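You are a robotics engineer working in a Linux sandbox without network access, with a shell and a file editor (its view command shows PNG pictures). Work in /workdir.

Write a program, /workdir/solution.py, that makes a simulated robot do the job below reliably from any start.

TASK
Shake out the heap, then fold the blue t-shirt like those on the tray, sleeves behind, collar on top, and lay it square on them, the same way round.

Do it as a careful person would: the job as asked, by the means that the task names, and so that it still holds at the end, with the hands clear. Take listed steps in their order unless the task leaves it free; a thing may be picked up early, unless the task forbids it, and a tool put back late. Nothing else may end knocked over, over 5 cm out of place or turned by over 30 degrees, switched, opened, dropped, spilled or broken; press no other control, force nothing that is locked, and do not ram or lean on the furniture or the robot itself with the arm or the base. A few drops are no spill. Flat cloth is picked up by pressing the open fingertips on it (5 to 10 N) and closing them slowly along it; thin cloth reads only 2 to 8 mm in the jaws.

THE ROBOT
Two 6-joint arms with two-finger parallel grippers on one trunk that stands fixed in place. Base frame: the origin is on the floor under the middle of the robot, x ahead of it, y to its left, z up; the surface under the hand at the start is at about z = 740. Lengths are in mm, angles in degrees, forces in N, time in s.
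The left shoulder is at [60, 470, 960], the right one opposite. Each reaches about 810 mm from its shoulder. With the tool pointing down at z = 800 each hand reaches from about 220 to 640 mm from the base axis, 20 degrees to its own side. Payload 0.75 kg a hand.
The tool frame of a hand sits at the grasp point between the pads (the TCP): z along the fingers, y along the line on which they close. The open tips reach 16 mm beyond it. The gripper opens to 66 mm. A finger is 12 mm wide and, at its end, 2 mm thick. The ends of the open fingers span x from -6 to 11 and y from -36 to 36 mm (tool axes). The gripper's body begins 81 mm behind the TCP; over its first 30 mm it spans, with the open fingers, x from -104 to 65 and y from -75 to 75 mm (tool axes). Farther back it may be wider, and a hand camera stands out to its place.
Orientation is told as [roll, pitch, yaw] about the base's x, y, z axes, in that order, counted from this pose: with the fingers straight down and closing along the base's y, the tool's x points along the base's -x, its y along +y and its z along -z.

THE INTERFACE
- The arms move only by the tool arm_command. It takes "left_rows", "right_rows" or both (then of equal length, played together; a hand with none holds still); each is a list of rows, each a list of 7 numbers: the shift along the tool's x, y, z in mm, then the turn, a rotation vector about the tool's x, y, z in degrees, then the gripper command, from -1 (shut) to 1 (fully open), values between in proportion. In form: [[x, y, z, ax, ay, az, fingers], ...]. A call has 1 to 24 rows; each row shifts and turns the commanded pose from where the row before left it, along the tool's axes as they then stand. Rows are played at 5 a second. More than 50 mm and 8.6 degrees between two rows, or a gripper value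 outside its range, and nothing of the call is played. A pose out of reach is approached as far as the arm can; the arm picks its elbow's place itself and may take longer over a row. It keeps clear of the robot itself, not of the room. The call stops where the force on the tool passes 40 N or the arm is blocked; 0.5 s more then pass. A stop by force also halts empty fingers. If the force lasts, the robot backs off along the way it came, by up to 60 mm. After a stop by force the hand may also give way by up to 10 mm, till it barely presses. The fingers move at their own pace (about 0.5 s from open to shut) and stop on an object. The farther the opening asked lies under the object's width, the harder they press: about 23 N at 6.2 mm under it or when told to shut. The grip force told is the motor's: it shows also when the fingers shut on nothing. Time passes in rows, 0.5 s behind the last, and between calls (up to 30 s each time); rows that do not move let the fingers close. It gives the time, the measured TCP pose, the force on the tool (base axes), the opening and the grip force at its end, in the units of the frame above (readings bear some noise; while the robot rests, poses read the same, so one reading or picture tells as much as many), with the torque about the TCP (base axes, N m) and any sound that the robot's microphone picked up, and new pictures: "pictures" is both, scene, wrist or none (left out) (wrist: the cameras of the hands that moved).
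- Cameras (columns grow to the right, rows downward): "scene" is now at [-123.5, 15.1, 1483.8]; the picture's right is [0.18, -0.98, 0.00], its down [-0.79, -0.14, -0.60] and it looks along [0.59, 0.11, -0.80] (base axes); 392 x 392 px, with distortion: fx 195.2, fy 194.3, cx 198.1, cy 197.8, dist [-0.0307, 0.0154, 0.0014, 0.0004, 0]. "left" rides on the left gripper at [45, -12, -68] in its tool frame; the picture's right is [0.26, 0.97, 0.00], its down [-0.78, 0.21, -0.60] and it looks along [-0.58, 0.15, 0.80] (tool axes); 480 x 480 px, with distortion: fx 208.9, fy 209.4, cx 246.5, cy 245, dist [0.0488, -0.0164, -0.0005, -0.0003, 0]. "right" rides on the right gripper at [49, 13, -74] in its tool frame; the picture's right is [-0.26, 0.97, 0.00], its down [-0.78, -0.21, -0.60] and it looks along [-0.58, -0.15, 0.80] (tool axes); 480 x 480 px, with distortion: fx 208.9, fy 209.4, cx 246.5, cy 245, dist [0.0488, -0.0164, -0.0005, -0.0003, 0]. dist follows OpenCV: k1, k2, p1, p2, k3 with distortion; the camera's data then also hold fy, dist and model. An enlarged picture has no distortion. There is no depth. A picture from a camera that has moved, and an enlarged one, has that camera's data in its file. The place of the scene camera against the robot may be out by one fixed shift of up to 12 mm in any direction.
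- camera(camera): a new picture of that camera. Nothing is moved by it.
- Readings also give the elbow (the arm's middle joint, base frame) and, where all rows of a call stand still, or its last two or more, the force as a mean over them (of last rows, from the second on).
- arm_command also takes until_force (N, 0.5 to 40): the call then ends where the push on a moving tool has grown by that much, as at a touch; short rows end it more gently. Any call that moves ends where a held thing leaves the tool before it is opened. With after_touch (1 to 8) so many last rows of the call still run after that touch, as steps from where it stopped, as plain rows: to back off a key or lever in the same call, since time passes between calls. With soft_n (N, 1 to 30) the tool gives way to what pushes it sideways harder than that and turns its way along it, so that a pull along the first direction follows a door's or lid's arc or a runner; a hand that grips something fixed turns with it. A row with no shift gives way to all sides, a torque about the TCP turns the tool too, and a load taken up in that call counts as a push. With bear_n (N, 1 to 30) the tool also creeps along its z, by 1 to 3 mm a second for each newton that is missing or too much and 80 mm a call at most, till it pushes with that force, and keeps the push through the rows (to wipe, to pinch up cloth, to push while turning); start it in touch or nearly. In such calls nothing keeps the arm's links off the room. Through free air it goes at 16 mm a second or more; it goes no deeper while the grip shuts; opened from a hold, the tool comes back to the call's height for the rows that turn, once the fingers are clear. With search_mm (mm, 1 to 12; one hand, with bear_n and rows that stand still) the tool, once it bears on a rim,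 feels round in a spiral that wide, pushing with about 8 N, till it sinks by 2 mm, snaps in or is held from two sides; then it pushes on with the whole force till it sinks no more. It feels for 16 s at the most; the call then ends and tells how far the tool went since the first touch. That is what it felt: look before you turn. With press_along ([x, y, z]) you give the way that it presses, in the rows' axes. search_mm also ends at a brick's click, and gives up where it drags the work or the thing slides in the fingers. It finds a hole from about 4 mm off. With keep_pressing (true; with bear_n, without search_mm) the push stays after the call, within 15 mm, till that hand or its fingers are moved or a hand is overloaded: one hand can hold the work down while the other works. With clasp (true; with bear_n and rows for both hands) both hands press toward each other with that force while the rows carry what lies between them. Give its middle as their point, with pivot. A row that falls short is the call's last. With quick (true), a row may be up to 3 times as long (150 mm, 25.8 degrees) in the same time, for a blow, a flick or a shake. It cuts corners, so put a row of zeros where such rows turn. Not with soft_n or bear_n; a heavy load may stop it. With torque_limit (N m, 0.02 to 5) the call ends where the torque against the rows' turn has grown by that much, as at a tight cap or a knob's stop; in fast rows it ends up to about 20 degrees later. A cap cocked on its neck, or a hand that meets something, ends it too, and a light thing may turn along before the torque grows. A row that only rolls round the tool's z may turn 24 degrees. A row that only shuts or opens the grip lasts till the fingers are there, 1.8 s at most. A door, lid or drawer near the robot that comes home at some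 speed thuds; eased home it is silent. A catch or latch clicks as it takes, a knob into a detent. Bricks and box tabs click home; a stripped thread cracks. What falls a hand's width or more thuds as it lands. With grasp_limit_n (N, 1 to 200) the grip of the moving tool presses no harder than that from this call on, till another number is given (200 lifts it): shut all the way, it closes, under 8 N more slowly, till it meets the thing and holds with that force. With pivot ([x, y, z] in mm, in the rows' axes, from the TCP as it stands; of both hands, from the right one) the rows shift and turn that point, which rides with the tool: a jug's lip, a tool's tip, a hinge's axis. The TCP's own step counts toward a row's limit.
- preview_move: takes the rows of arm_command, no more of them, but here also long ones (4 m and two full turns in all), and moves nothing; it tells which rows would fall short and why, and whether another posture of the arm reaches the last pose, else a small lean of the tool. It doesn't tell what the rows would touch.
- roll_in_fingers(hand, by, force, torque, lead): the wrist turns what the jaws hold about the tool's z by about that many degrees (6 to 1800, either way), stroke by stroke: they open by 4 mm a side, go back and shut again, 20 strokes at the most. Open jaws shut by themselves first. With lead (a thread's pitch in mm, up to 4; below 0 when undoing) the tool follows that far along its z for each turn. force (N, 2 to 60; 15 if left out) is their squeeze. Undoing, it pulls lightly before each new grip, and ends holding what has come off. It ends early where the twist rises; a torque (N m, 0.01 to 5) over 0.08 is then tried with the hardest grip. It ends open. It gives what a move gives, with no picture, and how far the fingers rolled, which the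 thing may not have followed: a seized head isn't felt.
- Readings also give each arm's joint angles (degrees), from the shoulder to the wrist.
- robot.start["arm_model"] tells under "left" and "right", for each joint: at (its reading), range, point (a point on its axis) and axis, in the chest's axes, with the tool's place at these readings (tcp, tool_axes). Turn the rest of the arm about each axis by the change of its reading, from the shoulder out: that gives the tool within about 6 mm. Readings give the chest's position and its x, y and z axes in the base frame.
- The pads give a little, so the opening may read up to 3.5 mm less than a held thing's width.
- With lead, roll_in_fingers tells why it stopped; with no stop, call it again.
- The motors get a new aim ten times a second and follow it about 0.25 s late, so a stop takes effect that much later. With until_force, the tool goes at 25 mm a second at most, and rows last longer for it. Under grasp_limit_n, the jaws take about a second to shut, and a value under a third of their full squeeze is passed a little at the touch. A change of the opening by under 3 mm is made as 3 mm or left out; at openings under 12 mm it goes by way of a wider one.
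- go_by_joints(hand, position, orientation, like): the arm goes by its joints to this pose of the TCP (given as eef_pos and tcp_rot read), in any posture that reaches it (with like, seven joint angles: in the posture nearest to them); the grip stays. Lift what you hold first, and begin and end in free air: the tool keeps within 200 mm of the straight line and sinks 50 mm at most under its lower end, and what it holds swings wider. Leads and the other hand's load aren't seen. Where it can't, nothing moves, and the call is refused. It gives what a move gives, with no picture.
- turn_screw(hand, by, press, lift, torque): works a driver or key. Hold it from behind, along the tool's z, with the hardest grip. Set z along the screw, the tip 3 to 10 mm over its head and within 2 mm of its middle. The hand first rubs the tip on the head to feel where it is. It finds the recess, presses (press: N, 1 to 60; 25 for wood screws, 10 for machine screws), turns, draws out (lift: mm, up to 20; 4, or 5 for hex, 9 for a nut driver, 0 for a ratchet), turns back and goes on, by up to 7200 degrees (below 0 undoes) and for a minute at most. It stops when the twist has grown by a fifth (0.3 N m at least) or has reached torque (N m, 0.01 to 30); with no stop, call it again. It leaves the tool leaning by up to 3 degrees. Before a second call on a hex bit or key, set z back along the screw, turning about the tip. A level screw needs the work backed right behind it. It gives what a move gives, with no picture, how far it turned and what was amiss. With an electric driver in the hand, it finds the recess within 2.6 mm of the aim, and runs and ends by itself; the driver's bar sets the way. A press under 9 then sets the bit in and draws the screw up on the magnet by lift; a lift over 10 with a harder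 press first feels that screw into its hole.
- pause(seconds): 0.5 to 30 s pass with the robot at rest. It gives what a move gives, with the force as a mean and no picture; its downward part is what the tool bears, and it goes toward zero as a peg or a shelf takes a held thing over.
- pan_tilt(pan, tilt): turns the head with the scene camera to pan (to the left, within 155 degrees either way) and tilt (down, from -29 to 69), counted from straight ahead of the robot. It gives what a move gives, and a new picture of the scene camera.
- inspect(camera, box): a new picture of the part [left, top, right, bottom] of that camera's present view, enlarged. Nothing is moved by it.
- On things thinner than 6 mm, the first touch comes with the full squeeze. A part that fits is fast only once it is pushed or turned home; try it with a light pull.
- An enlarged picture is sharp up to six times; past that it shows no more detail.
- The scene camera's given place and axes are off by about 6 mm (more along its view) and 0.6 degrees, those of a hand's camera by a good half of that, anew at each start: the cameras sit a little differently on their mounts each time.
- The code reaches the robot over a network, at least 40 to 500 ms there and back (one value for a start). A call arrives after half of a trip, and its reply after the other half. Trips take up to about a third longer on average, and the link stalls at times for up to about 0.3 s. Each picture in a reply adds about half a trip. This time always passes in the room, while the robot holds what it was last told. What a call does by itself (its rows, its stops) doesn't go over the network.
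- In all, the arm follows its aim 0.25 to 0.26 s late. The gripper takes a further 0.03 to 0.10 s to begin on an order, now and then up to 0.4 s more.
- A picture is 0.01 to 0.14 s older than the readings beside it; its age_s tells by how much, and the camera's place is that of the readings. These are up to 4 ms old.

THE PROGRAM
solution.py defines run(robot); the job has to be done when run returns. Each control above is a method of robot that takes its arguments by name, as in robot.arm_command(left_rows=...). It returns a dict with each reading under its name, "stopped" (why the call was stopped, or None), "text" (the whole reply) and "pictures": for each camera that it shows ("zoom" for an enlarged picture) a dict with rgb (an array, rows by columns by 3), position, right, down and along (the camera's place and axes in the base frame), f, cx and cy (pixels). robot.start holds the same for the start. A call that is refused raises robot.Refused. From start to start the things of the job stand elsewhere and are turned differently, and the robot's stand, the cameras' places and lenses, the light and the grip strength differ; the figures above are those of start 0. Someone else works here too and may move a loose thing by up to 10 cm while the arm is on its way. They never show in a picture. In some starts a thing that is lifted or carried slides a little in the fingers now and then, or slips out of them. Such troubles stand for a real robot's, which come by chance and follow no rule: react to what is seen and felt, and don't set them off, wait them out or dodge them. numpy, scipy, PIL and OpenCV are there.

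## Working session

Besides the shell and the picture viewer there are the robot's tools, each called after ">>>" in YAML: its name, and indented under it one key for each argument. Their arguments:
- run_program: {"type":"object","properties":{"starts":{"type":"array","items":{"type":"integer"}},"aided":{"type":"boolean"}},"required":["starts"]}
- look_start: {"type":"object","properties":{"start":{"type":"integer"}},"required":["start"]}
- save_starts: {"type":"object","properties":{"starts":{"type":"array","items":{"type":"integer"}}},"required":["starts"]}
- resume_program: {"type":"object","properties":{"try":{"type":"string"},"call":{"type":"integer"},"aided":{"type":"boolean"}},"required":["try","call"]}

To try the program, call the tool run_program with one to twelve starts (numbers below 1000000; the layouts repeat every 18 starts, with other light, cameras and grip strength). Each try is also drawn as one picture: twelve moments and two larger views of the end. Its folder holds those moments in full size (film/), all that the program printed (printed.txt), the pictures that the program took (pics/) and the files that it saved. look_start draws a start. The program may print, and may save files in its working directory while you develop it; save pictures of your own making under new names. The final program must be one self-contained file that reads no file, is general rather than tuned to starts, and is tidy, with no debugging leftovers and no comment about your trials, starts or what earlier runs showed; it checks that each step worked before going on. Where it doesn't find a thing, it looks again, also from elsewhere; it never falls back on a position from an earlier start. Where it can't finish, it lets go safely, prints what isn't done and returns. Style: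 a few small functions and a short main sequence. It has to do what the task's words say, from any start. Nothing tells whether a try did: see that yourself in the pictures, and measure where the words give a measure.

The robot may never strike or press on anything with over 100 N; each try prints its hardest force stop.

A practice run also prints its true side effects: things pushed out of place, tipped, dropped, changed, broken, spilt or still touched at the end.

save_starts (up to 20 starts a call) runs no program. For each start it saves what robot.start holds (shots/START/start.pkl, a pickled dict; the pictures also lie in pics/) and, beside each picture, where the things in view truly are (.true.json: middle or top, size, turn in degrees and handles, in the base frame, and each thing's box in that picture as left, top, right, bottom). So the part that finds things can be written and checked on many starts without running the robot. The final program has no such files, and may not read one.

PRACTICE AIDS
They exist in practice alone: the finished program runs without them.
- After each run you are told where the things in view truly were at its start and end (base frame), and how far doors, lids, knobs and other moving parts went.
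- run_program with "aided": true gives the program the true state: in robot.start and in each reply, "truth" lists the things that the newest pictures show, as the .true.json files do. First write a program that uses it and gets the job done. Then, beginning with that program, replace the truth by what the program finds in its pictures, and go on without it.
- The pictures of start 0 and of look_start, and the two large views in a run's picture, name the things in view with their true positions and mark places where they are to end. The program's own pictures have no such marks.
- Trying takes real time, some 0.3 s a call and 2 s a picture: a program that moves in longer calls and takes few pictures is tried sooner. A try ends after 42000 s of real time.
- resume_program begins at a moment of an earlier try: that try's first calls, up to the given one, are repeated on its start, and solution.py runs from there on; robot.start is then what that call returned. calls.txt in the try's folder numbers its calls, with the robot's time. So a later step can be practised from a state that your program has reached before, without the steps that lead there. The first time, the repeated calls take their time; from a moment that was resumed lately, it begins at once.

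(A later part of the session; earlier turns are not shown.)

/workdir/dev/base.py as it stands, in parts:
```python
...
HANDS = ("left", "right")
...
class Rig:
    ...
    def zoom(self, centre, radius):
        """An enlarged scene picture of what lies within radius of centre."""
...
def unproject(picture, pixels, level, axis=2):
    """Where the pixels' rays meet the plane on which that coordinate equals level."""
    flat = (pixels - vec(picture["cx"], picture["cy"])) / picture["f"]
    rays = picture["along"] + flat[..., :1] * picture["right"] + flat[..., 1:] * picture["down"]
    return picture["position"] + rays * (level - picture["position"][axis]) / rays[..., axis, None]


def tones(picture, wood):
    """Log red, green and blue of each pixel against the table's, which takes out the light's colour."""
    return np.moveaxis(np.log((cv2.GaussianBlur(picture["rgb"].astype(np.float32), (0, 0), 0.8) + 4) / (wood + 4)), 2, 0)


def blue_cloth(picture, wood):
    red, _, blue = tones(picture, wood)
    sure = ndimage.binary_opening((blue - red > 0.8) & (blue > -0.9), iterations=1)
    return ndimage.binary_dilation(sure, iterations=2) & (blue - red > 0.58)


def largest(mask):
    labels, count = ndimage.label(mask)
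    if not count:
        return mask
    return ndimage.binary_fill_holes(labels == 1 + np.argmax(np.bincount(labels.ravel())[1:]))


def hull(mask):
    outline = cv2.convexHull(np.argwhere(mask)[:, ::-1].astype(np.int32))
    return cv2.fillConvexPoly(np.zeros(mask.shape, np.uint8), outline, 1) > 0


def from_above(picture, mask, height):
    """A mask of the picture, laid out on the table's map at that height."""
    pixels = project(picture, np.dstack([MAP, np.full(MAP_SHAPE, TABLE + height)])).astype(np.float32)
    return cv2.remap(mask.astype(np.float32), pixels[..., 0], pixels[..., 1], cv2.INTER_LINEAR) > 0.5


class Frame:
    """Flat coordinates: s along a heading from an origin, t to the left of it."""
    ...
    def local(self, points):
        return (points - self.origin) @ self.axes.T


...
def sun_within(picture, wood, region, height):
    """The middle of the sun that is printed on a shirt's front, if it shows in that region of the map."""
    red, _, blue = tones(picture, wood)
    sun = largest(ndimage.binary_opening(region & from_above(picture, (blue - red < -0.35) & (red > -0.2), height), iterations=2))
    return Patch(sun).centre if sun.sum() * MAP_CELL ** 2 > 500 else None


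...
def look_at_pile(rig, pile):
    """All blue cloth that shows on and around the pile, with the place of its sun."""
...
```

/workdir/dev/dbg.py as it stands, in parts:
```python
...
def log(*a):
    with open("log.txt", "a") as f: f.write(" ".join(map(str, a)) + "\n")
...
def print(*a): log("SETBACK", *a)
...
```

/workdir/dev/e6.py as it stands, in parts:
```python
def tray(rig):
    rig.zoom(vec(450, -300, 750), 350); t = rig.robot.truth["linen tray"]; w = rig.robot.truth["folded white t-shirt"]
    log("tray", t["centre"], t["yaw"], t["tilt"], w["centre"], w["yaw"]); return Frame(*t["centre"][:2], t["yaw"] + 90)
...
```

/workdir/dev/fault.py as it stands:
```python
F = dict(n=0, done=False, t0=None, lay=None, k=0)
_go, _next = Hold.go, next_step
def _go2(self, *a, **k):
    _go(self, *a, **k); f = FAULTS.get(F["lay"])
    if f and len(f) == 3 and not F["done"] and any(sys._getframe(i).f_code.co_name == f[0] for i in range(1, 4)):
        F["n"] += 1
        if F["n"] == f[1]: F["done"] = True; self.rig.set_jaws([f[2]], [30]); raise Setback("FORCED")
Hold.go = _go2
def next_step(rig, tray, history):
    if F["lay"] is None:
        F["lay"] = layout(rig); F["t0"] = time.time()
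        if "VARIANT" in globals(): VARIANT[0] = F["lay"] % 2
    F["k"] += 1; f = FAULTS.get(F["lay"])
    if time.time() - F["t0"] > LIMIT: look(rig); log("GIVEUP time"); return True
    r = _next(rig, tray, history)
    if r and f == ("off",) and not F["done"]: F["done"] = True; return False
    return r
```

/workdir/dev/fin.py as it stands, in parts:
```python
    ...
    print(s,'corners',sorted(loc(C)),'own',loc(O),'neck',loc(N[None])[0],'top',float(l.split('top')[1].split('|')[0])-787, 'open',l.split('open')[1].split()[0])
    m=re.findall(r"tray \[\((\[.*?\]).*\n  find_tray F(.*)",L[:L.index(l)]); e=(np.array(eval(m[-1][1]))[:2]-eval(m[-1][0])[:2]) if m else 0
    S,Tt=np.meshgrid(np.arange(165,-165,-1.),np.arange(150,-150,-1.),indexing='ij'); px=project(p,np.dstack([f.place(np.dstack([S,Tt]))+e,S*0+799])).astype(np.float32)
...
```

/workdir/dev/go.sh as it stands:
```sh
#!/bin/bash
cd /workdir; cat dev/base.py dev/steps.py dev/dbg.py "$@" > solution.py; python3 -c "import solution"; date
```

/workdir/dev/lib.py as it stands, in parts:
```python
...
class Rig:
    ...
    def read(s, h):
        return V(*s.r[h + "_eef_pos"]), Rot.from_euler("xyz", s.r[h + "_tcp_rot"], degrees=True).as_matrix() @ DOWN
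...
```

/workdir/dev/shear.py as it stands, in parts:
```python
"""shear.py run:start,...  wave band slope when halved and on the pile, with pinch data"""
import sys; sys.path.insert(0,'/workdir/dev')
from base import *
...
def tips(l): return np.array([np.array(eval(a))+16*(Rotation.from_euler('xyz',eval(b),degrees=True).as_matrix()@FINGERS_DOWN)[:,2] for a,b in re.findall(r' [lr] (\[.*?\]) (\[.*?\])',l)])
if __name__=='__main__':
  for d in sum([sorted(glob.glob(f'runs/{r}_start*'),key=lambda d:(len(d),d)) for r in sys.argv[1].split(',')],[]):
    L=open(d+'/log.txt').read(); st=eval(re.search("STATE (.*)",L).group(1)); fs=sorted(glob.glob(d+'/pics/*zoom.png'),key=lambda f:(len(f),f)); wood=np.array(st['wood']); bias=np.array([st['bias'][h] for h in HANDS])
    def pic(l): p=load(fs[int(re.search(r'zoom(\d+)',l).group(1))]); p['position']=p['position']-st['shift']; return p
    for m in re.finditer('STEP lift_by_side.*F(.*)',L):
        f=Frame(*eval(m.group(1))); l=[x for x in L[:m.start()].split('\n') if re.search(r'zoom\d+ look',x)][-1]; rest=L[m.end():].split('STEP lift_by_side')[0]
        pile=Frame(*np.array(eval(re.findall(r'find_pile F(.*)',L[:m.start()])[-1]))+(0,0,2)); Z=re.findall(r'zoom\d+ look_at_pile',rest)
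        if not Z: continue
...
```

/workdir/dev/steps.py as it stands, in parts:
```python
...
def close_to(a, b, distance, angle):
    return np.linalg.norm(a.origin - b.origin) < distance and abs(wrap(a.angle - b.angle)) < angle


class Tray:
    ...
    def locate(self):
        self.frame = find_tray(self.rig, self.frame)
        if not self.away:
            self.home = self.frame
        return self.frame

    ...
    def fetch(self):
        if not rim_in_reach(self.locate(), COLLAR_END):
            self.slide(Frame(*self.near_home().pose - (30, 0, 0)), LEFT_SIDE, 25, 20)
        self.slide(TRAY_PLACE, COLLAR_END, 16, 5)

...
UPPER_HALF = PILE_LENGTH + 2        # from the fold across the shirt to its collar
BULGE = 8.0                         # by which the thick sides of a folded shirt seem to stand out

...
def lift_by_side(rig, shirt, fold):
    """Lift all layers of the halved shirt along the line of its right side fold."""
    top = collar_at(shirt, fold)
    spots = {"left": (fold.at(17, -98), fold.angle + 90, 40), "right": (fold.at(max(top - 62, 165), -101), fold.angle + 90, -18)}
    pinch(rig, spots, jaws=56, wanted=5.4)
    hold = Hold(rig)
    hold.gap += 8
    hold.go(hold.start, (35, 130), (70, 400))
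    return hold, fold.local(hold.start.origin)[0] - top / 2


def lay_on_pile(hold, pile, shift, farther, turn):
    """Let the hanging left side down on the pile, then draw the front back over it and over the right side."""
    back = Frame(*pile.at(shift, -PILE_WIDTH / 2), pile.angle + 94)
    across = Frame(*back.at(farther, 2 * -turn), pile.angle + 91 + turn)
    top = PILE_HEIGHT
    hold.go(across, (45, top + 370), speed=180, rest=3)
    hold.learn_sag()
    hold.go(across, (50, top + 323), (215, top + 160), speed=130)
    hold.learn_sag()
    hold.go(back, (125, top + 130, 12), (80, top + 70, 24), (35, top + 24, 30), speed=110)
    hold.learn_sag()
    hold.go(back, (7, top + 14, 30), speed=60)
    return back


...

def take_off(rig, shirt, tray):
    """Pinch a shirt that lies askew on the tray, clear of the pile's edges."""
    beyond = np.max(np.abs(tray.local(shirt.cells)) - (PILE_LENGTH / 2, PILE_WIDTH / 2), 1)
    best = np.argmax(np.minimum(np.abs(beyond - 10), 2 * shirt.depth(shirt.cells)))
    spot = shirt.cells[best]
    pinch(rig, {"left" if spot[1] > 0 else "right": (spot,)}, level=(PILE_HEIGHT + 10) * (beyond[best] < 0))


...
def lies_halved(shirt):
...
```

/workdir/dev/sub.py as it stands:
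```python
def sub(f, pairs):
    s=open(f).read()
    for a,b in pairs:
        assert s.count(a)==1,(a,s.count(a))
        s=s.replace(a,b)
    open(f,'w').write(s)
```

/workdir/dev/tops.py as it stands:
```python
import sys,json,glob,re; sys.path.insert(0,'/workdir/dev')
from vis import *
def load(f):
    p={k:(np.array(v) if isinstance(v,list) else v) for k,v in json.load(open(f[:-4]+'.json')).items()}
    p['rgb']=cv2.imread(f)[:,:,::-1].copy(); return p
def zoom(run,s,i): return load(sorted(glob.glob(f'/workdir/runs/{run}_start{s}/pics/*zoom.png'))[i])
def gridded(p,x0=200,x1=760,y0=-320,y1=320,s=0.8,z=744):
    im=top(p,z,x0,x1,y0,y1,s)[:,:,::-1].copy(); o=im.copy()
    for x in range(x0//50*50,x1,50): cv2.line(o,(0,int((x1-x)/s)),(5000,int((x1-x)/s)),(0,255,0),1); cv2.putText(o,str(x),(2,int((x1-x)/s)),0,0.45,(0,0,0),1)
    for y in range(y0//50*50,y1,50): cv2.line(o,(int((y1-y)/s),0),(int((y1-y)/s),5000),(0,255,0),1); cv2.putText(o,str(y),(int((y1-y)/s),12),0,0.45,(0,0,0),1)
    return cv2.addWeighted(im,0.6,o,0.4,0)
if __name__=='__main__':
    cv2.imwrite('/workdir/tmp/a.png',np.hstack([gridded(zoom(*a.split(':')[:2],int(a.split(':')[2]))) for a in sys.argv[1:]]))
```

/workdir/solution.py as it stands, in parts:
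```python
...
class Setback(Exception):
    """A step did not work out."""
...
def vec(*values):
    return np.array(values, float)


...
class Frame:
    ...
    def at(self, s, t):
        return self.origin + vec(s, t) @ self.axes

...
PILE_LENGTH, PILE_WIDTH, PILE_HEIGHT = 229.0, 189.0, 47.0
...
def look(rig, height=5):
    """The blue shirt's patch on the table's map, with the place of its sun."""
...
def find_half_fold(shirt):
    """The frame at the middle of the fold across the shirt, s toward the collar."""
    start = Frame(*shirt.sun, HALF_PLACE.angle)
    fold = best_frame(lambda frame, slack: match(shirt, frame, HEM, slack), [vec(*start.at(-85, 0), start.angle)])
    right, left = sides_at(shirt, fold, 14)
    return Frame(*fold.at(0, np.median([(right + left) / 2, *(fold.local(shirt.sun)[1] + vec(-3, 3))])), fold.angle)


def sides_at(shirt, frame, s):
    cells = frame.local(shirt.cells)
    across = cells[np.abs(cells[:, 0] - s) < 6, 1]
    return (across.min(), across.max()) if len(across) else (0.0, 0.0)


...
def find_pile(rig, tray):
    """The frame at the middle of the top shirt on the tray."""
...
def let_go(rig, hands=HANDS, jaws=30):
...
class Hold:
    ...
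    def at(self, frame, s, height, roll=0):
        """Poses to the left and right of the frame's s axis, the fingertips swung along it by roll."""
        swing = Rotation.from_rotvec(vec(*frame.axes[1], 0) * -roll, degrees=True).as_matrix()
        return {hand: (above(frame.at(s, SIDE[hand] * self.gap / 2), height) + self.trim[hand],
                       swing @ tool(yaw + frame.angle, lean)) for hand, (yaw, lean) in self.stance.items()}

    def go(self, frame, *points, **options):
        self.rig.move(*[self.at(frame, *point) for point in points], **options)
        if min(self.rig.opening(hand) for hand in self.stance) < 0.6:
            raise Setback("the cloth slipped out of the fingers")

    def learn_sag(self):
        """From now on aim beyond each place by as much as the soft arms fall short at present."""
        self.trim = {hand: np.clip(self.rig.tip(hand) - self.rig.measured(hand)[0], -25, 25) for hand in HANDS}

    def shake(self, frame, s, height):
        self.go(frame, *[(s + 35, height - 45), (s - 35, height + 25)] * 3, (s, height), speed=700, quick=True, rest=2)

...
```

View /workdir/tmp/a.png

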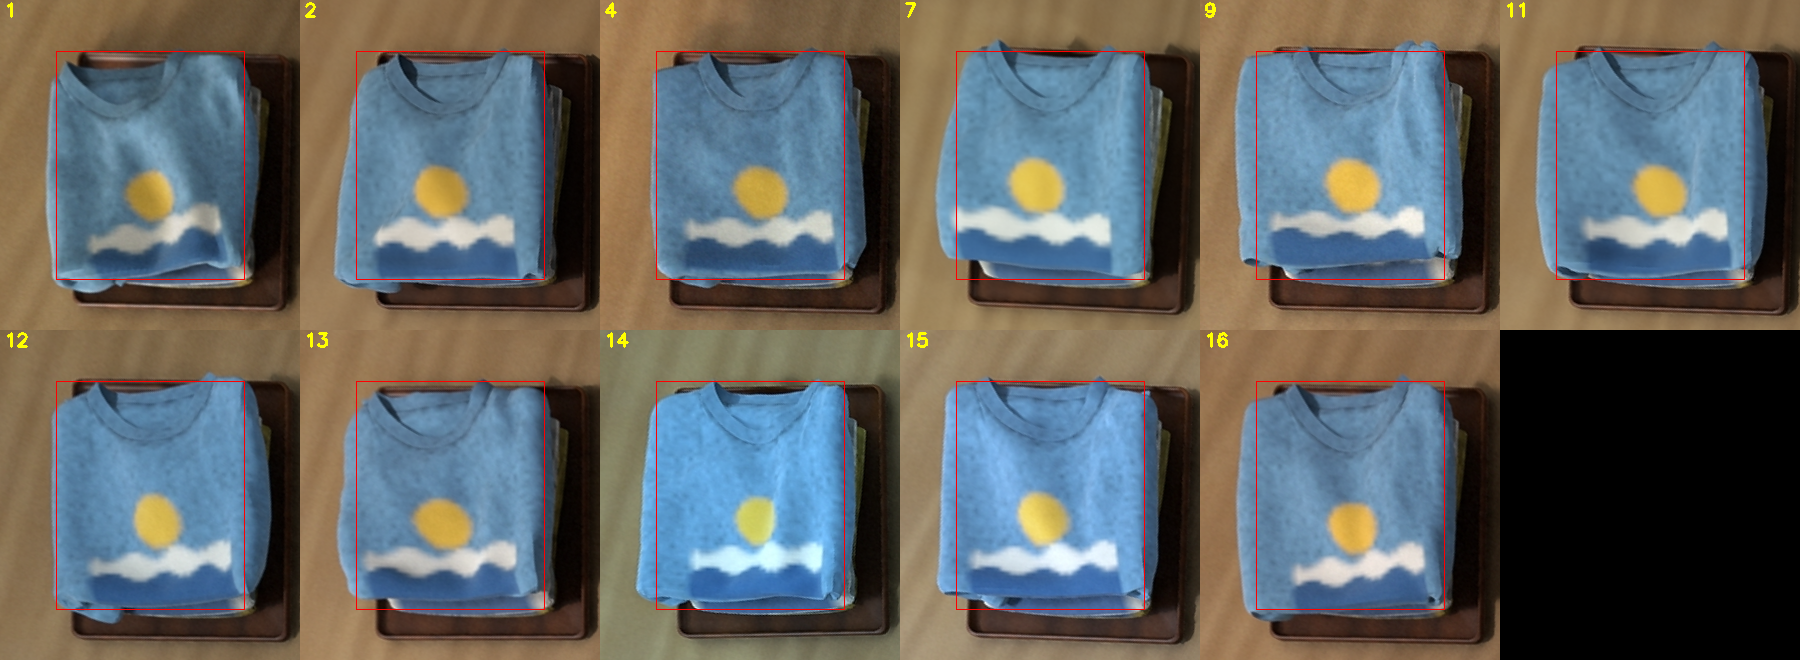

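```bash
cd /workdir && python3 - <<'EOF'
import re,glob,cv2,numpy as np
rows=[]
for k in (0,1):
    row=[]
    for r,s in (('027',18),('027',28),('027',21),('027',26)):
        d=f'runs/{r}_start{s}'; L=open(d+'/log.txt').read(); fs=sorted(glob.glob(d+'/pics/*zoom.png'),key=lambda f:(len(f),f))
        im=cv2.imread(fs[int(re.findall(r'zoom(\d+) look_at_pile',L)[k])]); n=len(im)
        row.append(cv2.resize(im[int(.2*n):int(.85*n),int(.12*n):int(.9*n)],(480,400),interpolation=cv2.INTER_CUBIC))
    rows.append(np.hstack(row))
cv2.imwrite('tmp/a.png',np.vstack(rows)); print(n)
EOF
grep -A16 "STEP lift_by_side" runs/027_start18/log.txt | head -14 | cut -c1-230 | sed 's/F\[[^]]*\]//g'; ls runs/027_start28/film; grep -n "lay_on_pile" -A5 runs/027_start28/log.txt | cut -c1-30
```

```text
392
STEP lift_by_side after 90 . patch 76528.0 sun [463. 142.] 
  .91 t=125.6  l [345.1, 181.2, 877.6] [-0.5, -8.2, -65.4]  J[5, 50, -25] o=55.9 r [406.3, 19.5, 877.2] [-0.1, 18.7, -63.5]  J[18, 78, 110] o=56.0
  .92 t=127.0  l [349.3, 176.4, 760.7] [-0.2, -9.5, -65.7]  J[8, 30, -28] o=55.9 r [409.0, 25.2, 765.0] [0.7, 19.3, -63.8]  J[20, 64, 105] o=55.9
  .93 t=128.1 bear l [349.6, 175.8, 759.5] [-0.2, -9.7, -65.7]  J[8, 29, -28] o=55.9 r [409.4, 25.8, 764.3] [0.8, 19.5, -63.9]  J[20, 63, 105] o=55.9
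  .94 t=135.1 bear l [349.1, 174.5, 759.3] [0.1, -9.6, -65.9]  J[7, 29, -28] o=6.3 r [411.1, 27.9, 764.3] [1.4, 19.8, -63.9]  J[20, 63, 105] o=7.2
  .95 t=138.0  l [411.4, 203.8, 1146.5] [-0.8, -9.1, -66.6]  J[6, 104, -30] o=6.1 r [471.4, 49.7, 1116.8] [48.0, 32.7, -41.5]  J[31, 53, 93] o=6.5
STEP lay_on_pile after 95 .  -16.0 4.0 0.0
  .96 t=140.9  l [382.6, -102.0, 1149.8] [11.9, -55.1, -77.2]  J[3, 48, -12] o=5.1 r [442.9, -262.9, 1163.4] [0.8, 20.4, -67.9]  J[22, 114, 97] o=6.3
  .97 t=143.7  l [541.1, -50.3, 956.2] [19.4, -44.3, -80.0]  J[9, 38, -31] o=5.1 r [596.4, -216.5, 957.2] [13.4, 20.5, -63.2]  J[22, 81, 82] o=6.3
  .98 t=146.7  l [367.4, -108.6, 829.0] [33.1, -23.6, -73.2]  J[-40, 57, 23] o=4.9 r [431.5, -276.8, 827.2] [29.6, 16.0, -55.4]  J[61, 26, 23] o=6.3
  .99 t=148.1  l [340.4, -124.4, 813.9] [32.9, -25.9, -72.8]  J[-42, 56, 28] o=4.9 r [404.5, -285.4, 816.6] [30.0, 16.1, -55.9]  J[73, 23, 11] o=6.5
#100 t=148.1 zoom24 look_at_pile
  misfit [16,-19,-7,-4,-2,-5,-9]
#101 t=148.1 zoom25 find_tray
00_0s.png
01_8s.png
02_30s.png
03_41s.png
04_60s.png
05_84s.png
06_95s.png
07_111s.png
08_126s.png
09_145s.png
10_173s.png
11_185s.png
132:STEP lay_on_pile after 99 
133-  .100 t=150.3  l [375.7, 
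134-  .101 t=153.1  l [532.8, 
135-  .102 t=156.2  l [361.5, 
136-  .103 t=157.4  l [334.4, 
137-#104 t=157.4 zoom25 look_a
```

View /workdir/tmp/a.png

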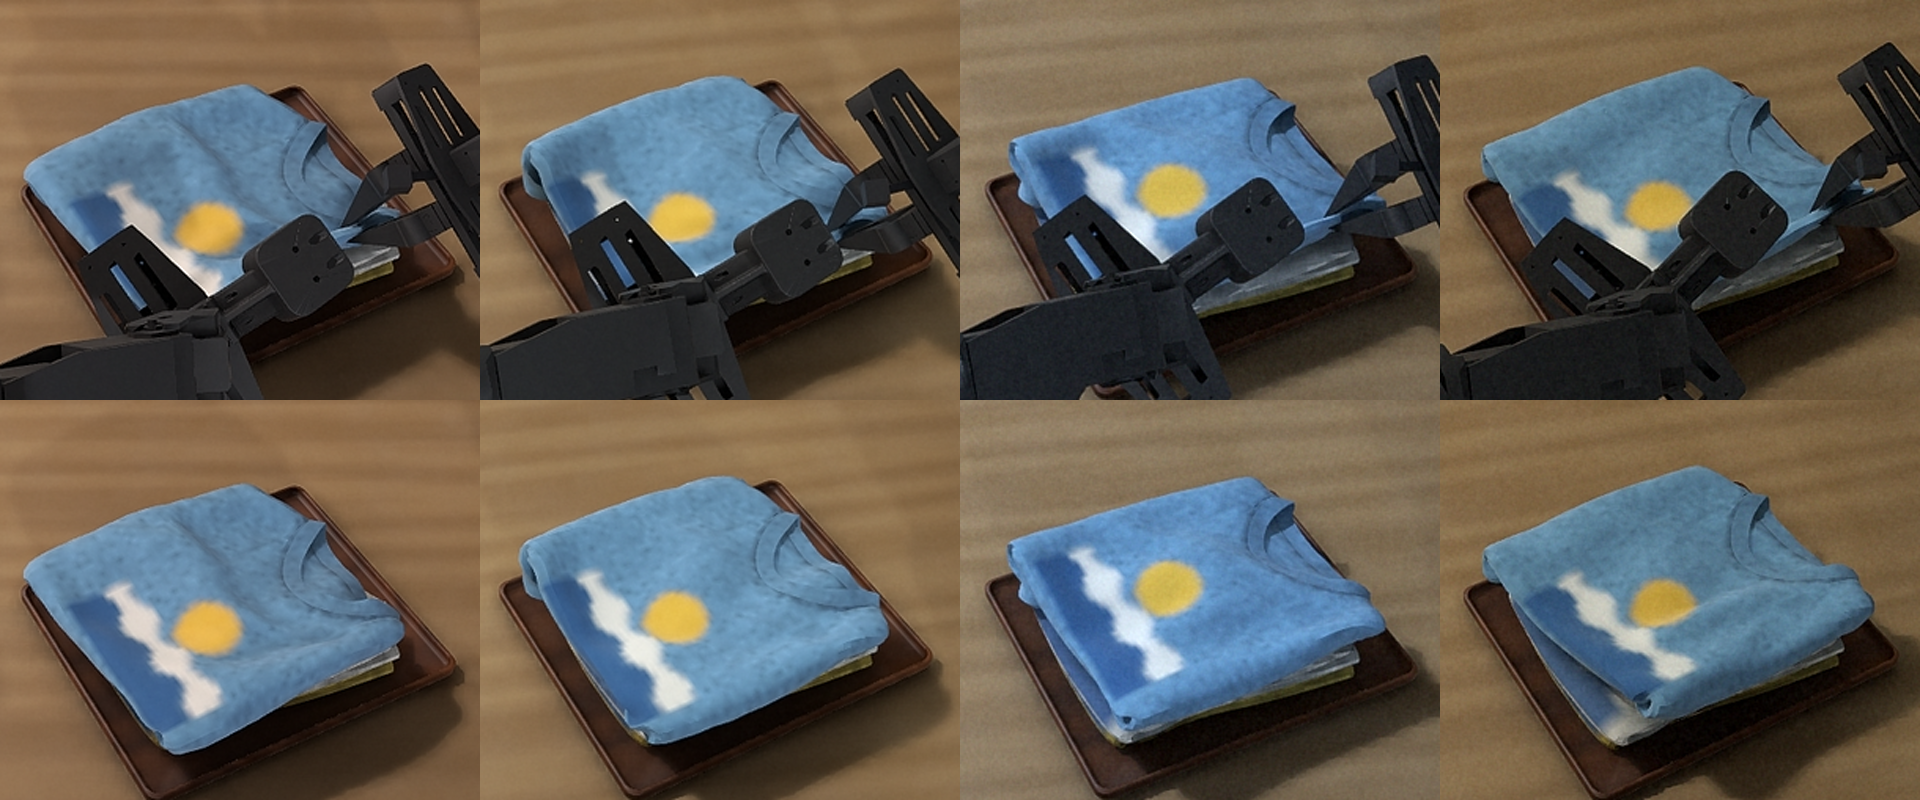

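```bash
cd /workdir && cat > dev/reg.py <<'EOF'
import sys; sys.path.insert(0,'/workdir/dev')
from shear import *
R=[]
for d in sum([sorted(glob.glob(f'runs/{r}_start*'),key=lambda d:(len(d),d)) for r in sys.argv[1].split(',')],[]):
    L=open(d+'/log.txt').read(); st=eval(re.search("STATE (.*)",L).group(1)); fs=sorted(glob.glob(d+'/pics/*zoom.png'),key=lambda f:(len(f),f)); wood=np.array(st['wood']); bias=np.array([st['bias'][h] for h in HANDS])
    def pic(l): p=load(fs[int(re.search(r'zoom(\d+)',l).group(1))]); p['position']=p['position']-st['shift']; return p
    for m in re.finditer('STEP lift_by_side.*F(.*)',L):
        pre=L[:m.start()]; rest=L[m.end():].split('STEP lift_by_side')[0]
        pile=Frame(*np.array(eval(re.findall(r'find_pile F(.*)',pre)[-1]))+(0,0,2)); Z=re.findall(r'zoom\d+ look_at_pile',rest); tray=Frame(*eval(re.findall(r'find_tray F(.*)',pre)[-1]))
        a,b=rest.split('STEP lay_on_pile')[:2]; A=[x for x in a.split('\n') if x.startswith('  .')]; B=[x for x in b.split('\n') if x.startswith('  .')]
        rim=[x for x in pre.split('\n') if x.startswith('  .') and ' l [' not in x and 4<float(x.split('o=')[1])<10][-1]
        rs=tray.local((tips(rim)[0]+bias[1])[:2])[0]
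        p=pic(Z[0]); mask=from_above(p,blue_cloth(p,wood),62); sun=pile.local(sun_within(p,wood,hull(largest(mask)),62))
        E=tips(B[3])+bias; f=Frame(*eval(m.group(1))); P=f.local((tips(A[3])+bias)[:,:2]); sun0=np.array(eval(re.sub(r'\.\s+',',',re.findall(r'  fold F.*\] (\[.*?\]) \S+\n',pre)[-1])))
        red,green,blue=tones(p,wood); dark=(np.maximum(green,blue)<-0.55)&(red<green+0.05); dark=ndimage.binary_opening(dark)
        seen=pile.local(unproject(p,np.argwhere(dark)[:,::-1],E[1,2])[:,:2])-pile.local(E[1,:2])
        err=sun-(pile.local(E[:,:2]).mean(0)+sun0-P.mean(0))
        R.append([*tips(A[3])[:,2],rs,*st['shift'][:2],*err]); print(d[5:].replace('_start',':'),*np.round(R[-1]).astype(int),'tray-pile',tray.local(pile.origin).round(),round(pile.angle-tray.angle))
R=np.array(R); print(R.mean(0).round(1),R.std(0).round(1)); print(np.corrcoef(R.T)[-2:].round(2))
EOF
python3 dev/reg.py 026,027
```

```text
026:1 746 750 124 -3 -6 -4 -20 tray-pile [-13.  -1.] 1
026:2 742 742 125 -12 -7 2 -9 tray-pile [-11.  -2.] 1
026:4 743 742 121 6 -7 -2 -26 tray-pile [-11.  -6.] 1
026:7 745 742 129 1 -1 12 -7 tray-pile [-12.  -5.] 2
026:9 745 744 127 8 4 5 -24 tray-pile [-12.  -8.] 1
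026:11 745 749 125 11 -6 10 -19 tray-pile [-12.  -6.] 2
026:12 745 748 128 18 -4 2 -26 tray-pile [-12.  -4.] 1
026:13 744 740 124 -3 -2 2 -18 tray-pile [-11.  -4.] 0
026:14 746 744 120 -9 10 -2 -26 tray-pile [-9. -8.] -1
026:15 745 744 130 2 2 6 -17 tray-pile [-11.  -5.] 2
026:16 742 743 150 4 -21 -4 -21 tray-pile [-10.  -5.] 1
027:18 744 749 133 -14 -9 -13 -30 tray-pile [-10.  -6.] 0
027:18 744 749 133 -14 -9 -11 -21 tray-pile [-9. -7.] 1
027:19 745 750 126 -1 0 2 -25 tray-pile [-12.  -7.] 2
027:21 744 743 126 3 -1 9 -10 tray-pile [-12.  -6.] 2
027:22 742 742 130 29 4 10 -17 tray-pile [-10.  -8.] 3
027:23 744 742 120 -2 5 7 -22 tray-pile [-9. -6.] 2
027:24 743 743 193 1 2 -6 -21 tray-pile [-11.  -6.] 2
027:26 744 738 135 7 -6 6 -22 tray-pile [-11.  -7.] 2
027:27 744 743 129 7 1 2 -21 tray-pile [-10.  -2.] 1
027:28 745 750 133 7 9 -9 -26 tray-pile [-11.  -6.] 1
027:31 744 741 122 8 3 6 -23 tray-pile [-9. -6.] 1
027:32 745 745 117 13 10 11 -26 tray-pile [-10.  -5.] 2
027:35 743 739 122 10 -2 2 -22 tray-pile [-10.  -7.] 0
027:35 744 740 123 10 -2 7 -26 tray-pile [-10. -11.] 1
[744.1 744.1 129.8   3.3  -1.3   2.1 -20.9] [ 1.1  3.5 14.4  9.6  6.7  6.8  5.7]
[[ 0.15 -0.5  -0.38  0.57  0.31  1.    0.43]
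 [-0.14 -0.3   0.04 -0.08 -0.14  0.43  1.  ]]
```

```bash
cd /workdir && cat > dev/meas.py <<'EOF'
import sys; sys.path.insert(0,'/workdir/dev')
from shear import *
class R: pass
def lays(runs):
  for d in sum([sorted(glob.glob(f'runs/{r}_start*'),key=lambda d:(len(d),d)) for r in runs.split(',')],[]):
    L=open(d+'/log.txt').read(); st=eval(re.search("STATE (.*)",L).group(1)); fs=sorted(glob.glob(d+'/pics/*zoom.png'),key=lambda f:(len(f),f)); wood=np.array(st['wood'])
    for m in re.finditer('STEP lift_by_side.*F(.*)',L):
        pre=L[:m.start()]; rest=L[m.end():].split('STEP lift_by_side')[0]
        pile=Frame(*np.array(eval(re.findall(r'find_pile F(.*)',pre)[-1]))); out=[]
        for z in re.findall(r'zoom(\d+) look_at_pile',rest):
            p=load(fs[int(z)]); p['position']=p['position']-st['shift']; rig=R(); rig.wood=wood; rig.zoom=lambda *a,p=p:p; out.append(rig)
        yield d[5:].replace('_start',':'),pile,out
if __name__=='__main__':
  for name,pile,rigs in lays(sys.argv[1]):
    o=[]
    for rig in rigs:
        sh=look_at_pile(rig,pile); s,t=pile.local(sh.cells).T; sun=pile.local(sh.sun)
        o.append('L%d R%d neck%d tip%d sun%d,%d r%d'%(s[t>78].min(),s[t<-78].min(initial=0),s[np.abs(t)<20].max(),s[np.abs(t)<60].max(),*sun,t.min()))
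    print(name,' | '.join(o))
EOF
python3 dev/meas.py 026,027
```

```text
026:1 L-123 R0 neck109 tip113 sun-31,-6 r-94 | L-123 R-116 neck105 tip110 sun-34,-5 r-112
026:2 L-125 R-48 neck102 tip109 sun-25,1 r-97 | L-126 R-117 neck100 tip112 sun-29,4 r-108
026:4 L-109 R-54 neck98 tip105 sun-29,-17 r-90 | L-111 R-118 neck98 tip113 sun-29,-15 r-122
026:7 L-96 R0 neck106 tip116 sun-20,5 r-90 | L-98 R-118 neck106 tip117 sun-23,8 r-106
026:9 L-104 R-115 neck109 tip117 sun-22,-11 r-85 | L-105 R-118 neck108 tip121 sun-23,-7 r-119
026:11 L-96 R-35 neck108 tip116 sun-19,-9 r-101 | L-115 R-41 neck104 tip110 sun-28,-16 r-100 | L-115 R-119 neck108 tip117 sun-28,-14 r-122
026:12 L-113 R0 neck103 tip112 sun-27,-14 r-97 | L-113 R-117 neck103 tip117 sun-28,-11 r-127
026:13 L-106 R0 neck102 tip115 sun-31,-1 r-87 | L-107 R-115 neck101 tip110 sun-31,1 r-107
026:14 L-112 R0 neck101 tip108 sun-26,-13 r-97 | L-112 R-114 neck99 tip108 sun-26,-9 r-109
026:15 L-104 R-50 neck105 tip111 sun-25,0 r-87 | L-104 R-117 neck105 tip113 sun-26,2 r-113
026:16 L-128 R-40 neck101 tip112 sun-34,-9 r-101 | L-128 R-117 neck98 tip115 sun-35,-7 r-111
027:18 L-136 R-48 neck90 tip94 sun-36,-26 r-87 | L-136 R-118 neck90 tip94 sun-37,-25 r-117
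027:18 L-137 R0 neck81 tip88 sun-38,-8 r-88 | L-133 R0 neck100 tip109 sun-21,-7 r-92 | L-133 R-116 neck101 tip115 sun-22,-8 r-115
027:19 L-107 R0 neck101 tip106 sun-21,-10 r-99 | L-109 R-116 neck101 tip108 sun-23,-8 r-114
027:21 L-116 R0 neck109 tip120 sun-15,5 r-83 | L-116 R-116 neck109 tip118 sun-17,9 r-104
027:22 L-111 R-47 neck111 tip121 sun-17,-2 r-86 | L-112 R-120 neck111 tip121 sun-19,0 r-120
027:23 L-99 R0 neck110 tip119 sun-24,-7 r-91 | L-99 R-116 neck112 tip125 sun-20,-6 r-119
027:24 L-131 R0 neck91 tip110 sun-34,-6 r-83 | L-132 R-116 neck93 tip109 sun-35,-4 r-112
027:26 L-122 R0 neck106 tip123 sun-23,-9 r-90 | L-122 R-118 neck109 tip127 sun-18,-8 r-105
027:27 L-112 R0 neck107 tip119 sun-23,-7 r-88 | L-112 R-117 neck106 tip116 sun-24,-5 r-119
027:28 L-119 R0 neck94 tip102 sun-36,-18 r-90 | L-120 R-119 neck93 tip100 sun-40,-16 r-117
027:31 L-116 R0 neck107 tip112 sun-23,-13 r-88 | L-116 R-117 neck105 tip113 sun-27,-11 r-115
027:32 L-99 R0 neck112 tip125 sun-21,-14 r-96 | L-101 R-116 neck112 tip125 sun-26,-10 r-120
027:35 L-129 R0 neck102 tip115 sun-29,-4 r-87
027:35 L-108 R0 neck109 tip112 sun-19,-18 r-89 | L-108 R-117 neck109 tip116 sun-15,-16 r-114
```

```bash
cd /workdir && python3 - <<'EOF'
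import sys; sys.path.insert(0,'dev')
from sub import sub
s=open('dev/steps.py').read()
a=s.index('def lay_on_pile'); b=s.index('def take_off')
s=s[:a]+'''def lay_on_pile(hold, pile, shift, skew, farther, turn):
    """Let the hanging left side down on the pile, then draw the front back over it and over the right side."""
    back = Frame(*pile.at(shift, -PILE_WIDTH / 2), pile.angle + 94)
    across = Frame(*back.at(farther, -skew - 3.7 * turn), back.angle + turn)
    top = PILE_HEIGHT
    hold.go(across, (45, top + 370), speed=180, rest=3)
    hold.learn_sag()
    hold.go(across, (50, top + 327), (215, top + 160), speed=130)
    hold.learn_sag()
    hold.go(back, (125, top + 130, 12), (80, top + 70, 24), (35, top + 24, 30), speed=110)
    hold.learn_sag()
    hold.go(back, (7, top + 14, 30), speed=60)
    return back


def misfit(shirt, pile):
    """How far the shirt lies beyond the one below it: at its left corner, at its neck, and along its left side."""
    s, t = pile.local(shirt.cells).T
    corner = -s[t > PILE_WIDTH / 2 - 25].min(initial=0) - PILE_LENGTH / 2
    neck = s[np.abs(t) < 20].max(initial=0) - (PILE_LENGTH / 2 - NECK_DIP)
    return corner, neck, vec(*[sides_at(shirt, pile, s)[1] for s in range(-90, 51, 35)]) - PILE_WIDTH / 2 - BULGE


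def fold_onto_pile(rig, tray):
    """Fold both sides behind the halved shirt while laying it on the pile, and lift it again if it lies askew."""
    tray.fetch()
    place, pile = tray.frame, find_pile(rig, tray.frame)
    shirt = look(rig, 8)
    if not lies_halved(shirt):
        raise Setback("the t-shirt has been moved")
    hold, off_middle = lift_by_side(rig, shirt, find_half_fold(shirt))
    aim = vec(off_middle + 5, 17, 0, 0)
    for allowed in (15, 18, 22):
        back = lay_on_pile(hold, pile, *aim)
        corner, neck, left = misfit(look_at_pile(rig, pile), pile)
        if not close_to(tray.locate(), place, 18, 6):
            break
        if max(abs(corner), abs(neck), *np.abs(left)) < allowed:
            let_go(rig, jaws=20)
            return pile
        aim += np.clip([-0.5 * neck, 0.7 * corner + 0.35 * neck, -left.mean(), 0.3 * (left[0] - left[-1] + 5)],
                       (-15, -20, -25, -6), (15, 20, 25, 6))
        hold.go(back, (60, PILE_HEIGHT + 110, 15), (110, PILE_HEIGHT + 230), (50, PILE_HEIGHT + 390))
        hold.go(hold.start, (70, 420))
        hold.shake(hold.start, 70, 420)
    raise Setback("the t-shirt does not come to lie square on the pile")


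def lies_square(rig, pile):
    """Whether the shirt lies front up on the pile, with its print in the middle and its edges on the pile's."""
    shirt = look_at_pile(rig, pile)
    corner, neck, left = misfit(shirt, pile)
    cells = pile.local(shirt.cells)
    beyond = np.abs([cells.min(0) + BULGE, cells.max(0) - (0, BULGE)]) - (PILE_LENGTH / 2, PILE_WIDTH / 2)
    return shirt.sun is not None and np.abs([corner, neck, *left, *beyond.ravel(), pile.local(shirt.sun)[1]]).max() < 25


'''+s[b:]
open('dev/steps.py','w').write(s)
sub('dev/steps.py',[('BULGE = 8.0 ','NECK_DIP = 10.0                     # from the collar\'s tips to its back\nBULGE = 8.0 '),
('fold.at(17, -98)','fold.at(17, -103)'),('165), -101)','165), -104)')])
EOF
cat > dev/e14.py <<'EOF'
LIMIT = 4200
FAULTS = {1: ("lay_by_corners",4,"left"), 4: ("lay_by_hem",2,"right"), 5: ("fold_in_half",2,"left"), 7: ("lay_on_pile",2,"right")}
EOF
dev/go.sh dev/fault.py dev/e14.py && sed -i 's/for allowed in (15, 18, 22)/for allowed in (0, 18, 22)/' solution.py && grep -c "(0, 18, 22)" solution.py
```

```text
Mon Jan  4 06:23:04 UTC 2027
1
```

>>> run_program:
  starts: [0,18,19,22,23,7,24,26,28,32,35,16]
  aided: true

```text
start 0: the program ran to its end; ended at 202 s after 133 calls; force stops 0; side effects: none; picture: runs/028_start0/film.png
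truly, at the start (base frame, mm): blue t-shirt middle [459.0, 52.0, 774.0], its own corners (two of the hem, then the upper outer ends) [[384.0, 78.0, 741.0], [453.0, 58.0, 741.0], [461.0, -58.0, 741.0], [442.0, 143.0, 741.0]], the middle of its top edge [529.0, -6.0, 748.0], 20% lying open
truly, at the end (base frame, mm): blue t-shirt middle [298.0, -459.0, 798.0], its own corners (two of the hem, then the upper outer ends) [[382.0, -464.0, 788.0], [342.0, -520.0, 793.0], [339.0, -433.0, 796.0], [286.0, -473.0, 795.0]], the middle of its top edge [417.0, -483.0, 793.0], 30% lying open; folded white t-shirt middle [313.0, -465.0, 776.0], turned -104.0 degrees; folded yellow t-shirt middle [322.0, -469.0, 755.0], turned -106.0 degrees; linen tray middle [317.0, -461.0, 746.0], turned -105.0 degrees

start 18: the program ran to its end; ended at 184 s after 115 calls; force stops 0; side effects: tee blue is still touched; picture: runs/028_start18/film.png
truly, at the start (base frame, mm): blue t-shirt middle [459.0, 52.0, 774.0], its own corners (two of the hem, then the upper outer ends) [[384.0, 78.0, 741.0], [453.0, 58.0, 741.0], [461.0, -58.0, 741.0], [441.0, 144.0, 741.0]], the middle of its top edge [529.0, -6.0, 748.0], 20% lying open
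truly, at the end (base frame, mm): blue t-shirt middle [288.0, -463.0, 798.0], its own corners (two of the hem, then the upper outer ends) [[370.0, -461.0, 788.0], [369.0, -536.0, 796.0], [302.0, -424.0, 796.0], [312.0, -482.0, 791.0]], the middle of its top edge [397.0, -499.0, 791.0], 29% lying open; folded white t-shirt middle [304.0, -465.0, 776.0], turned -102.0 degrees; folded yellow t-shirt middle [313.0, -469.0, 755.0], turned -104.0 degrees; linen tray middle [309.0, -461.0, 746.0], turned -103.0 degrees

start 19: the program ran to its end; ended at 292 s after 153 calls; force stops 0; side effects: none; picture: runs/028_start19/film.png
truly, at the start (base frame, mm): blue t-shirt middle [443.0, -81.0, 774.0], its own corners (two of the hem, then the upper outer ends) [[365.0, -66.0, 741.0], [436.0, -76.0, 741.0], [462.0, -190.0, 741.0], [412.0, 7.0, 741.0]], the middle of its top edge [521.0, -128.0, 748.0], 20% lying open
truly, at the end (base frame, mm): blue t-shirt middle [425.0, -546.0, 801.0], its own corners (two of the hem, then the upper outer ends) [[467.0, -538.0, 788.0], [515.0, -553.0, 791.0], [453.0, -498.0, 809.0], [441.0, -540.0, 788.0]], the middle of its top edge [547.0, -513.0, 788.0], 31% lying open; folded white t-shirt middle [444.0, -541.0, 776.0], turned -72.0 degrees; folded yellow t-shirt middle [452.0, -534.0, 755.0], turned -75.0 degrees; linen tray middle [449.0, -535.0, 746.0], turned -73.0 degrees

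start 22: the program ran to its end; ended at 361 s after 211 calls; force stops 0; side effects: none; picture: runs/028_start22/film.png
truly, at the start (base frame, mm): blue t-shirt middle [392.0, 70.0, 774.0], its own corners (two of the hem, then the upper outer ends) [[314.0, 86.0, 741.0], [385.0, 75.0, 741.0], [409.0, -39.0, 741.0], [363.0, 159.0, 741.0]], the middle of its top edge [469.0, 21.0, 748.0], 20% lying open; folded white t-shirt middle [459.0, -394.0, 776.0], turned -86.0 degrees; folded yellow t-shirt middle [469.0, -392.0, 755.0], turned -88.0 degrees; linen tray middle [464.0, -389.0, 746.0], turned -87.0 degrees
truly, at the end (base frame, mm): blue t-shirt middle [430.0, -397.0, 799.0], its own corners (two of the hem, then the upper outer ends) [[509.0, -385.0, 788.0], [524.0, -434.0, 788.0], [437.0, -383.0, 799.0], [434.0, -415.0, 793.0]], the middle of its top edge [543.0, -391.0, 794.0], 30% lying open; folded white t-shirt middle [441.0, -391.0, 776.0], turned -92.0 degrees; folded yellow t-shirt middle [451.0, -393.0, 755.0], turned -94.0 degrees; linen tray middle [447.0, -385.0, 746.0], turned -93.0 degrees

start 23: the program ran to its end; ended at 414 s after 203 calls; force stops 0; side effects: none; picture: runs/028_start23/film.png
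truly, at the start (base frame, mm): blue t-shirt middle [372.0, 30.0, 774.0], its own corners (two of the hem, then the upper outer ends) [[293.0, 18.0, 741.0], [364.0, 33.0, 741.0], [427.0, -65.0, 741.0], [313.0, 103.0, 741.0]], the middle of its top edge [461.0, 13.0, 748.0], 20% lying open; folded white t-shirt middle [395.0, -456.0, 776.0], turned -77.0 degrees; folded yellow t-shirt middle [406.0, -443.0, 755.0], turned -80.0 degrees; linen tray middle [399.0, -450.0, 746.0], turned -79.0 degrees
truly, at the end (base frame, mm): blue t-shirt middle [390.0, -452.0, 800.0], its own corners (two of the hem, then the upper outer ends) [[461.0, -434.0, 788.0], [497.0, -484.0, 788.0], [426.0, -421.0, 804.0], [402.0, -456.0, 792.0]], the middle of its top edge [501.0, -423.0, 788.0], 30% lying open; folded white t-shirt middle [397.0, -448.0, 776.0], turned -81.0 degrees; folded yellow t-shirt middle [408.0, -438.0, 755.0], turned -84.0 degrees; linen tray middle [402.0, -442.0, 746.0], turned -83.0 degrees

start 7: the program ran to its end; ended at 298 s after 170 calls; force stops 0; side effects: none; picture: runs/028_start7/film.png
truly, at the start (base frame, mm): blue t-shirt middle [368.0, 77.0, 774.0], its own corners (two of the hem, then the upper outer ends) [[288.0, 75.0, 741.0], [360.0, 81.0, 741.0], [409.0, -25.0, 741.0], [318.0, 157.0, 741.0]], the middle of its top edge [454.0, 48.0, 748.0], 20% lying open
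truly, at the end (base frame, mm): blue t-shirt middle [333.0, 52.0, 757.0], its own corners (two of the hem, then the upper outer ends) [[301.0, -69.0, 741.0], [324.0, 25.0, 770.0], [340.0, 70.0, 741.0], [306.0, -147.0, 760.0]], the middle of its top edge [429.0, 39.0, 742.0], 25% lying open; folded white t-shirt middle [384.0, -471.0, 776.0], turned -81.0 degrees; folded yellow t-shirt middle [393.0, -465.0, 755.0], turned -84.0 degrees; linen tray middle [389.0, -466.0, 746.0], turned -82.0 degrees

start 24: the program ran to its end; ended at 282 s after 172 calls; force stops 0; side effects: none; picture: runs/028_start24/film.png
truly, at the start (base frame, mm): blue t-shirt middle [496.0, 59.0, 774.0], its own corners (two of the hem, then the upper outer ends) [[418.0, 42.0, 741.0], [487.0, 61.0, 741.0], [555.0, -33.0, 741.0], [433.0, 128.0, 741.0]], the middle of its top edge [586.0, 46.0, 748.0], 20% lying open; folded white t-shirt middle [500.0, -411.0, 776.0], turned -78.0 degrees; folded yellow t-shirt middle [510.0, -399.0, 755.0], turned -81.0 degrees
truly, at the end (base frame, mm): blue t-shirt middle [483.0, -411.0, 798.0], its own corners (two of the hem, then the upper outer ends) [[565.0, -381.0, 788.0], [570.0, -415.0, 790.0], [486.0, -364.0, 796.0], [503.0, -436.0, 787.0]], the middle of its top edge [600.0, -399.0, 788.0], 29% lying open; folded white t-shirt middle [495.0, -409.0, 776.0], turned -78.0 degrees; folded yellow t-shirt middle [506.0, -397.0, 755.0], turned -81.0 degrees; linen tray middle [498.0, -405.0, 746.0], turned -79.0 degrees

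start 26: the program ran to its end; ended at 203 s after 141 calls; force stops 0; side effects: none; picture: runs/028_start26/film.png
truly, at the start (base frame, mm): blue t-shirt middle [412.0, 107.0, 774.0], its own corners (two of the hem, then the upper outer ends) [[345.0, 62.0, 741.0], [403.0, 106.0, 741.0], [501.0, 42.0, 741.0], [327.0, 148.0, 741.0]], the middle of its top edge [500.0, 128.0, 748.0], 20% lying open; folded white t-shirt middle [360.0, -421.0, 776.0], turned -86.0 degrees; folded yellow t-shirt middle [370.0, -419.0, 755.0], turned -89.0 degrees; linen tray middle [365.0, -416.0, 746.0], turned -88.0 degrees
truly, at the end (base frame, mm): blue t-shirt middle [353.0, -400.0, 798.0], its own corners (two of the hem, then the upper outer ends) [[437.0, -391.0, 788.0], [435.0, -458.0, 788.0], [388.0, -381.0, 796.0], [337.0, -420.0, 792.0]], the middle of its top edge [469.0, -395.0, 795.0], 30% lying open; folded white t-shirt middle [359.0, -404.0, 776.0], turned -94.0 degrees; folded yellow t-shirt middle [369.0, -406.0, 755.0], turned -96.0 degrees; linen tray middle [365.0, -400.0, 746.0], turned -95.0 degrees

start 28: the program ran to its end; ended at 201 s after 139 calls; force stops 0; side effects: none; picture: runs/028_start28/film.png
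truly, at the start (base frame, mm): blue t-shirt middle [455.0, 83.0, 774.0], its own corners (two of the hem, then the upper outer ends) [[379.0, 60.0, 741.0], [447.0, 85.0, 741.0], [523.0, -3.0, 741.0], [386.0, 146.0, 741.0]], the middle of its top edge [546.0, 79.0, 748.0], 20% lying open
truly, at the end (base frame, mm): blue t-shirt middle [451.0, -451.0, 799.0], its own corners (two of the hem, then the upper outer ends) [[543.0, -455.0, 788.0], [522.0, -508.0, 790.0], [483.0, -418.0, 802.0], [466.0, -446.0, 792.0]], the middle of its top edge [560.0, -475.0, 790.0], 29% lying open; folded white t-shirt middle [461.0, -453.0, 776.0], turned -100.0 degrees; folded yellow t-shirt middle [471.0, -452.0, 755.0], turned -103.0 degrees; linen tray middle [467.0, -449.0, 746.0], turned -102.0 degrees

start 32: the program ran to its end; ended at 234 s after 143 calls; force stops 0; side effects: none; picture: runs/028_start32/film.png
truly, at the start (base frame, mm): blue t-shirt middle [406.0, 88.0, 774.0], its own corners (two of the hem, then the upper outer ends) [[326.0, 77.0, 741.0], [397.0, 91.0, 741.0], [458.0, -8.0, 741.0], [348.0, 162.0, 741.0]], the middle of its top edge [494.0, 69.0, 748.0], 20% lying open; folded white t-shirt middle [355.0, -390.0, 776.0], turned -73.0 degrees; folded yellow t-shirt middle [364.0, -377.0, 755.0], turned -75.0 degrees; linen tray middle [358.0, -384.0, 746.0], turned -74.0 degrees
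truly, at the end (base frame, mm): blue t-shirt middle [347.0, -393.0, 799.0], its own corners (two of the hem, then the upper outer ends) [[420.0, -344.0, 789.0], [453.0, -393.0, 788.0], [359.0, -351.0, 798.0], [358.0, -394.0, 787.0]], the middle of its top edge [452.0, -352.0, 791.0], 29% lying open; folded white t-shirt middle [350.0, -388.0, 776.0], turned -71.0 degrees; folded yellow t-shirt middle [359.0, -377.0, 755.0], turned -74.0 degrees; linen tray middle [354.0, -382.0, 746.0], turned -73.0 degrees

start 35: the program ran to its end; ended at 470 s after 310 calls; force stops 0; side effects: none; picture: runs/028_start35/film.png
truly, at the start (base frame, mm): blue t-shirt middle [518.0, 25.0, 774.0], its own corners (two of the hem, then the upper outer ends) [[439.0, 12.0, 741.0], [510.0, 28.0, 741.0], [573.0, -70.0, 741.0], [459.0, 97.0, 741.0]], the middle of its top edge [607.0, 8.0, 748.0], 20% lying open; folded white t-shirt middle [544.0, -417.0, 776.0], turned -97.0 degrees
truly, at the end (base frame, mm): blue t-shirt middle [528.0, -433.0, 800.0], its own corners (two of the hem, then the upper outer ends) [[581.0, -470.0, 788.0], [629.0, -516.0, 789.0], [517.0, -394.0, 800.0], [567.0, -443.0, 788.0]], the middle of its top edge [630.0, -480.0, 794.0], 29% lying open; folded white t-shirt middle [542.0, -435.0, 776.0], turned -99.0 degrees; folded yellow t-shirt middle [552.0, -433.0, 755.0], turned -102.0 degrees; linen tray middle [548.0, -427.0, 746.0], turned -100.0 degrees

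start 16: the program ran to its end; ended at 252 s after 158 calls; force stops 0; side effects: none; picture: runs/028_start16/film.png
truly, at the start (base frame, mm): blue t-shirt middle [446.0, 97.0, 774.0], its own corners (two of the hem, then the upper outer ends) [[367.0, 106.0, 741.0], [439.0, 102.0, 741.0], [473.0, -10.0, 741.0], [409.0, 183.0, 741.0]], the middle of its top edge [527.0, 56.0, 748.0], 20% lying open
truly, at the end (base frame, mm): blue t-shirt middle [408.0, -368.0, 797.0], its own corners (two of the hem, then the upper outer ends) [[477.0, -321.0, 788.0], [500.0, -371.0, 788.0], [438.0, -326.0, 798.0], [420.0, -391.0, 787.0]], the middle of its top edge [520.0, -317.0, 790.0], 32% lying open; folded white t-shirt middle [425.0, -362.0, 776.0], turned -67.0 degrees; folded yellow t-shirt middle [432.0, -356.0, 755.0], turned -70.0 degrees; linen tray middle [427.0, -356.0, 746.0], turned -68.0 degrees
```

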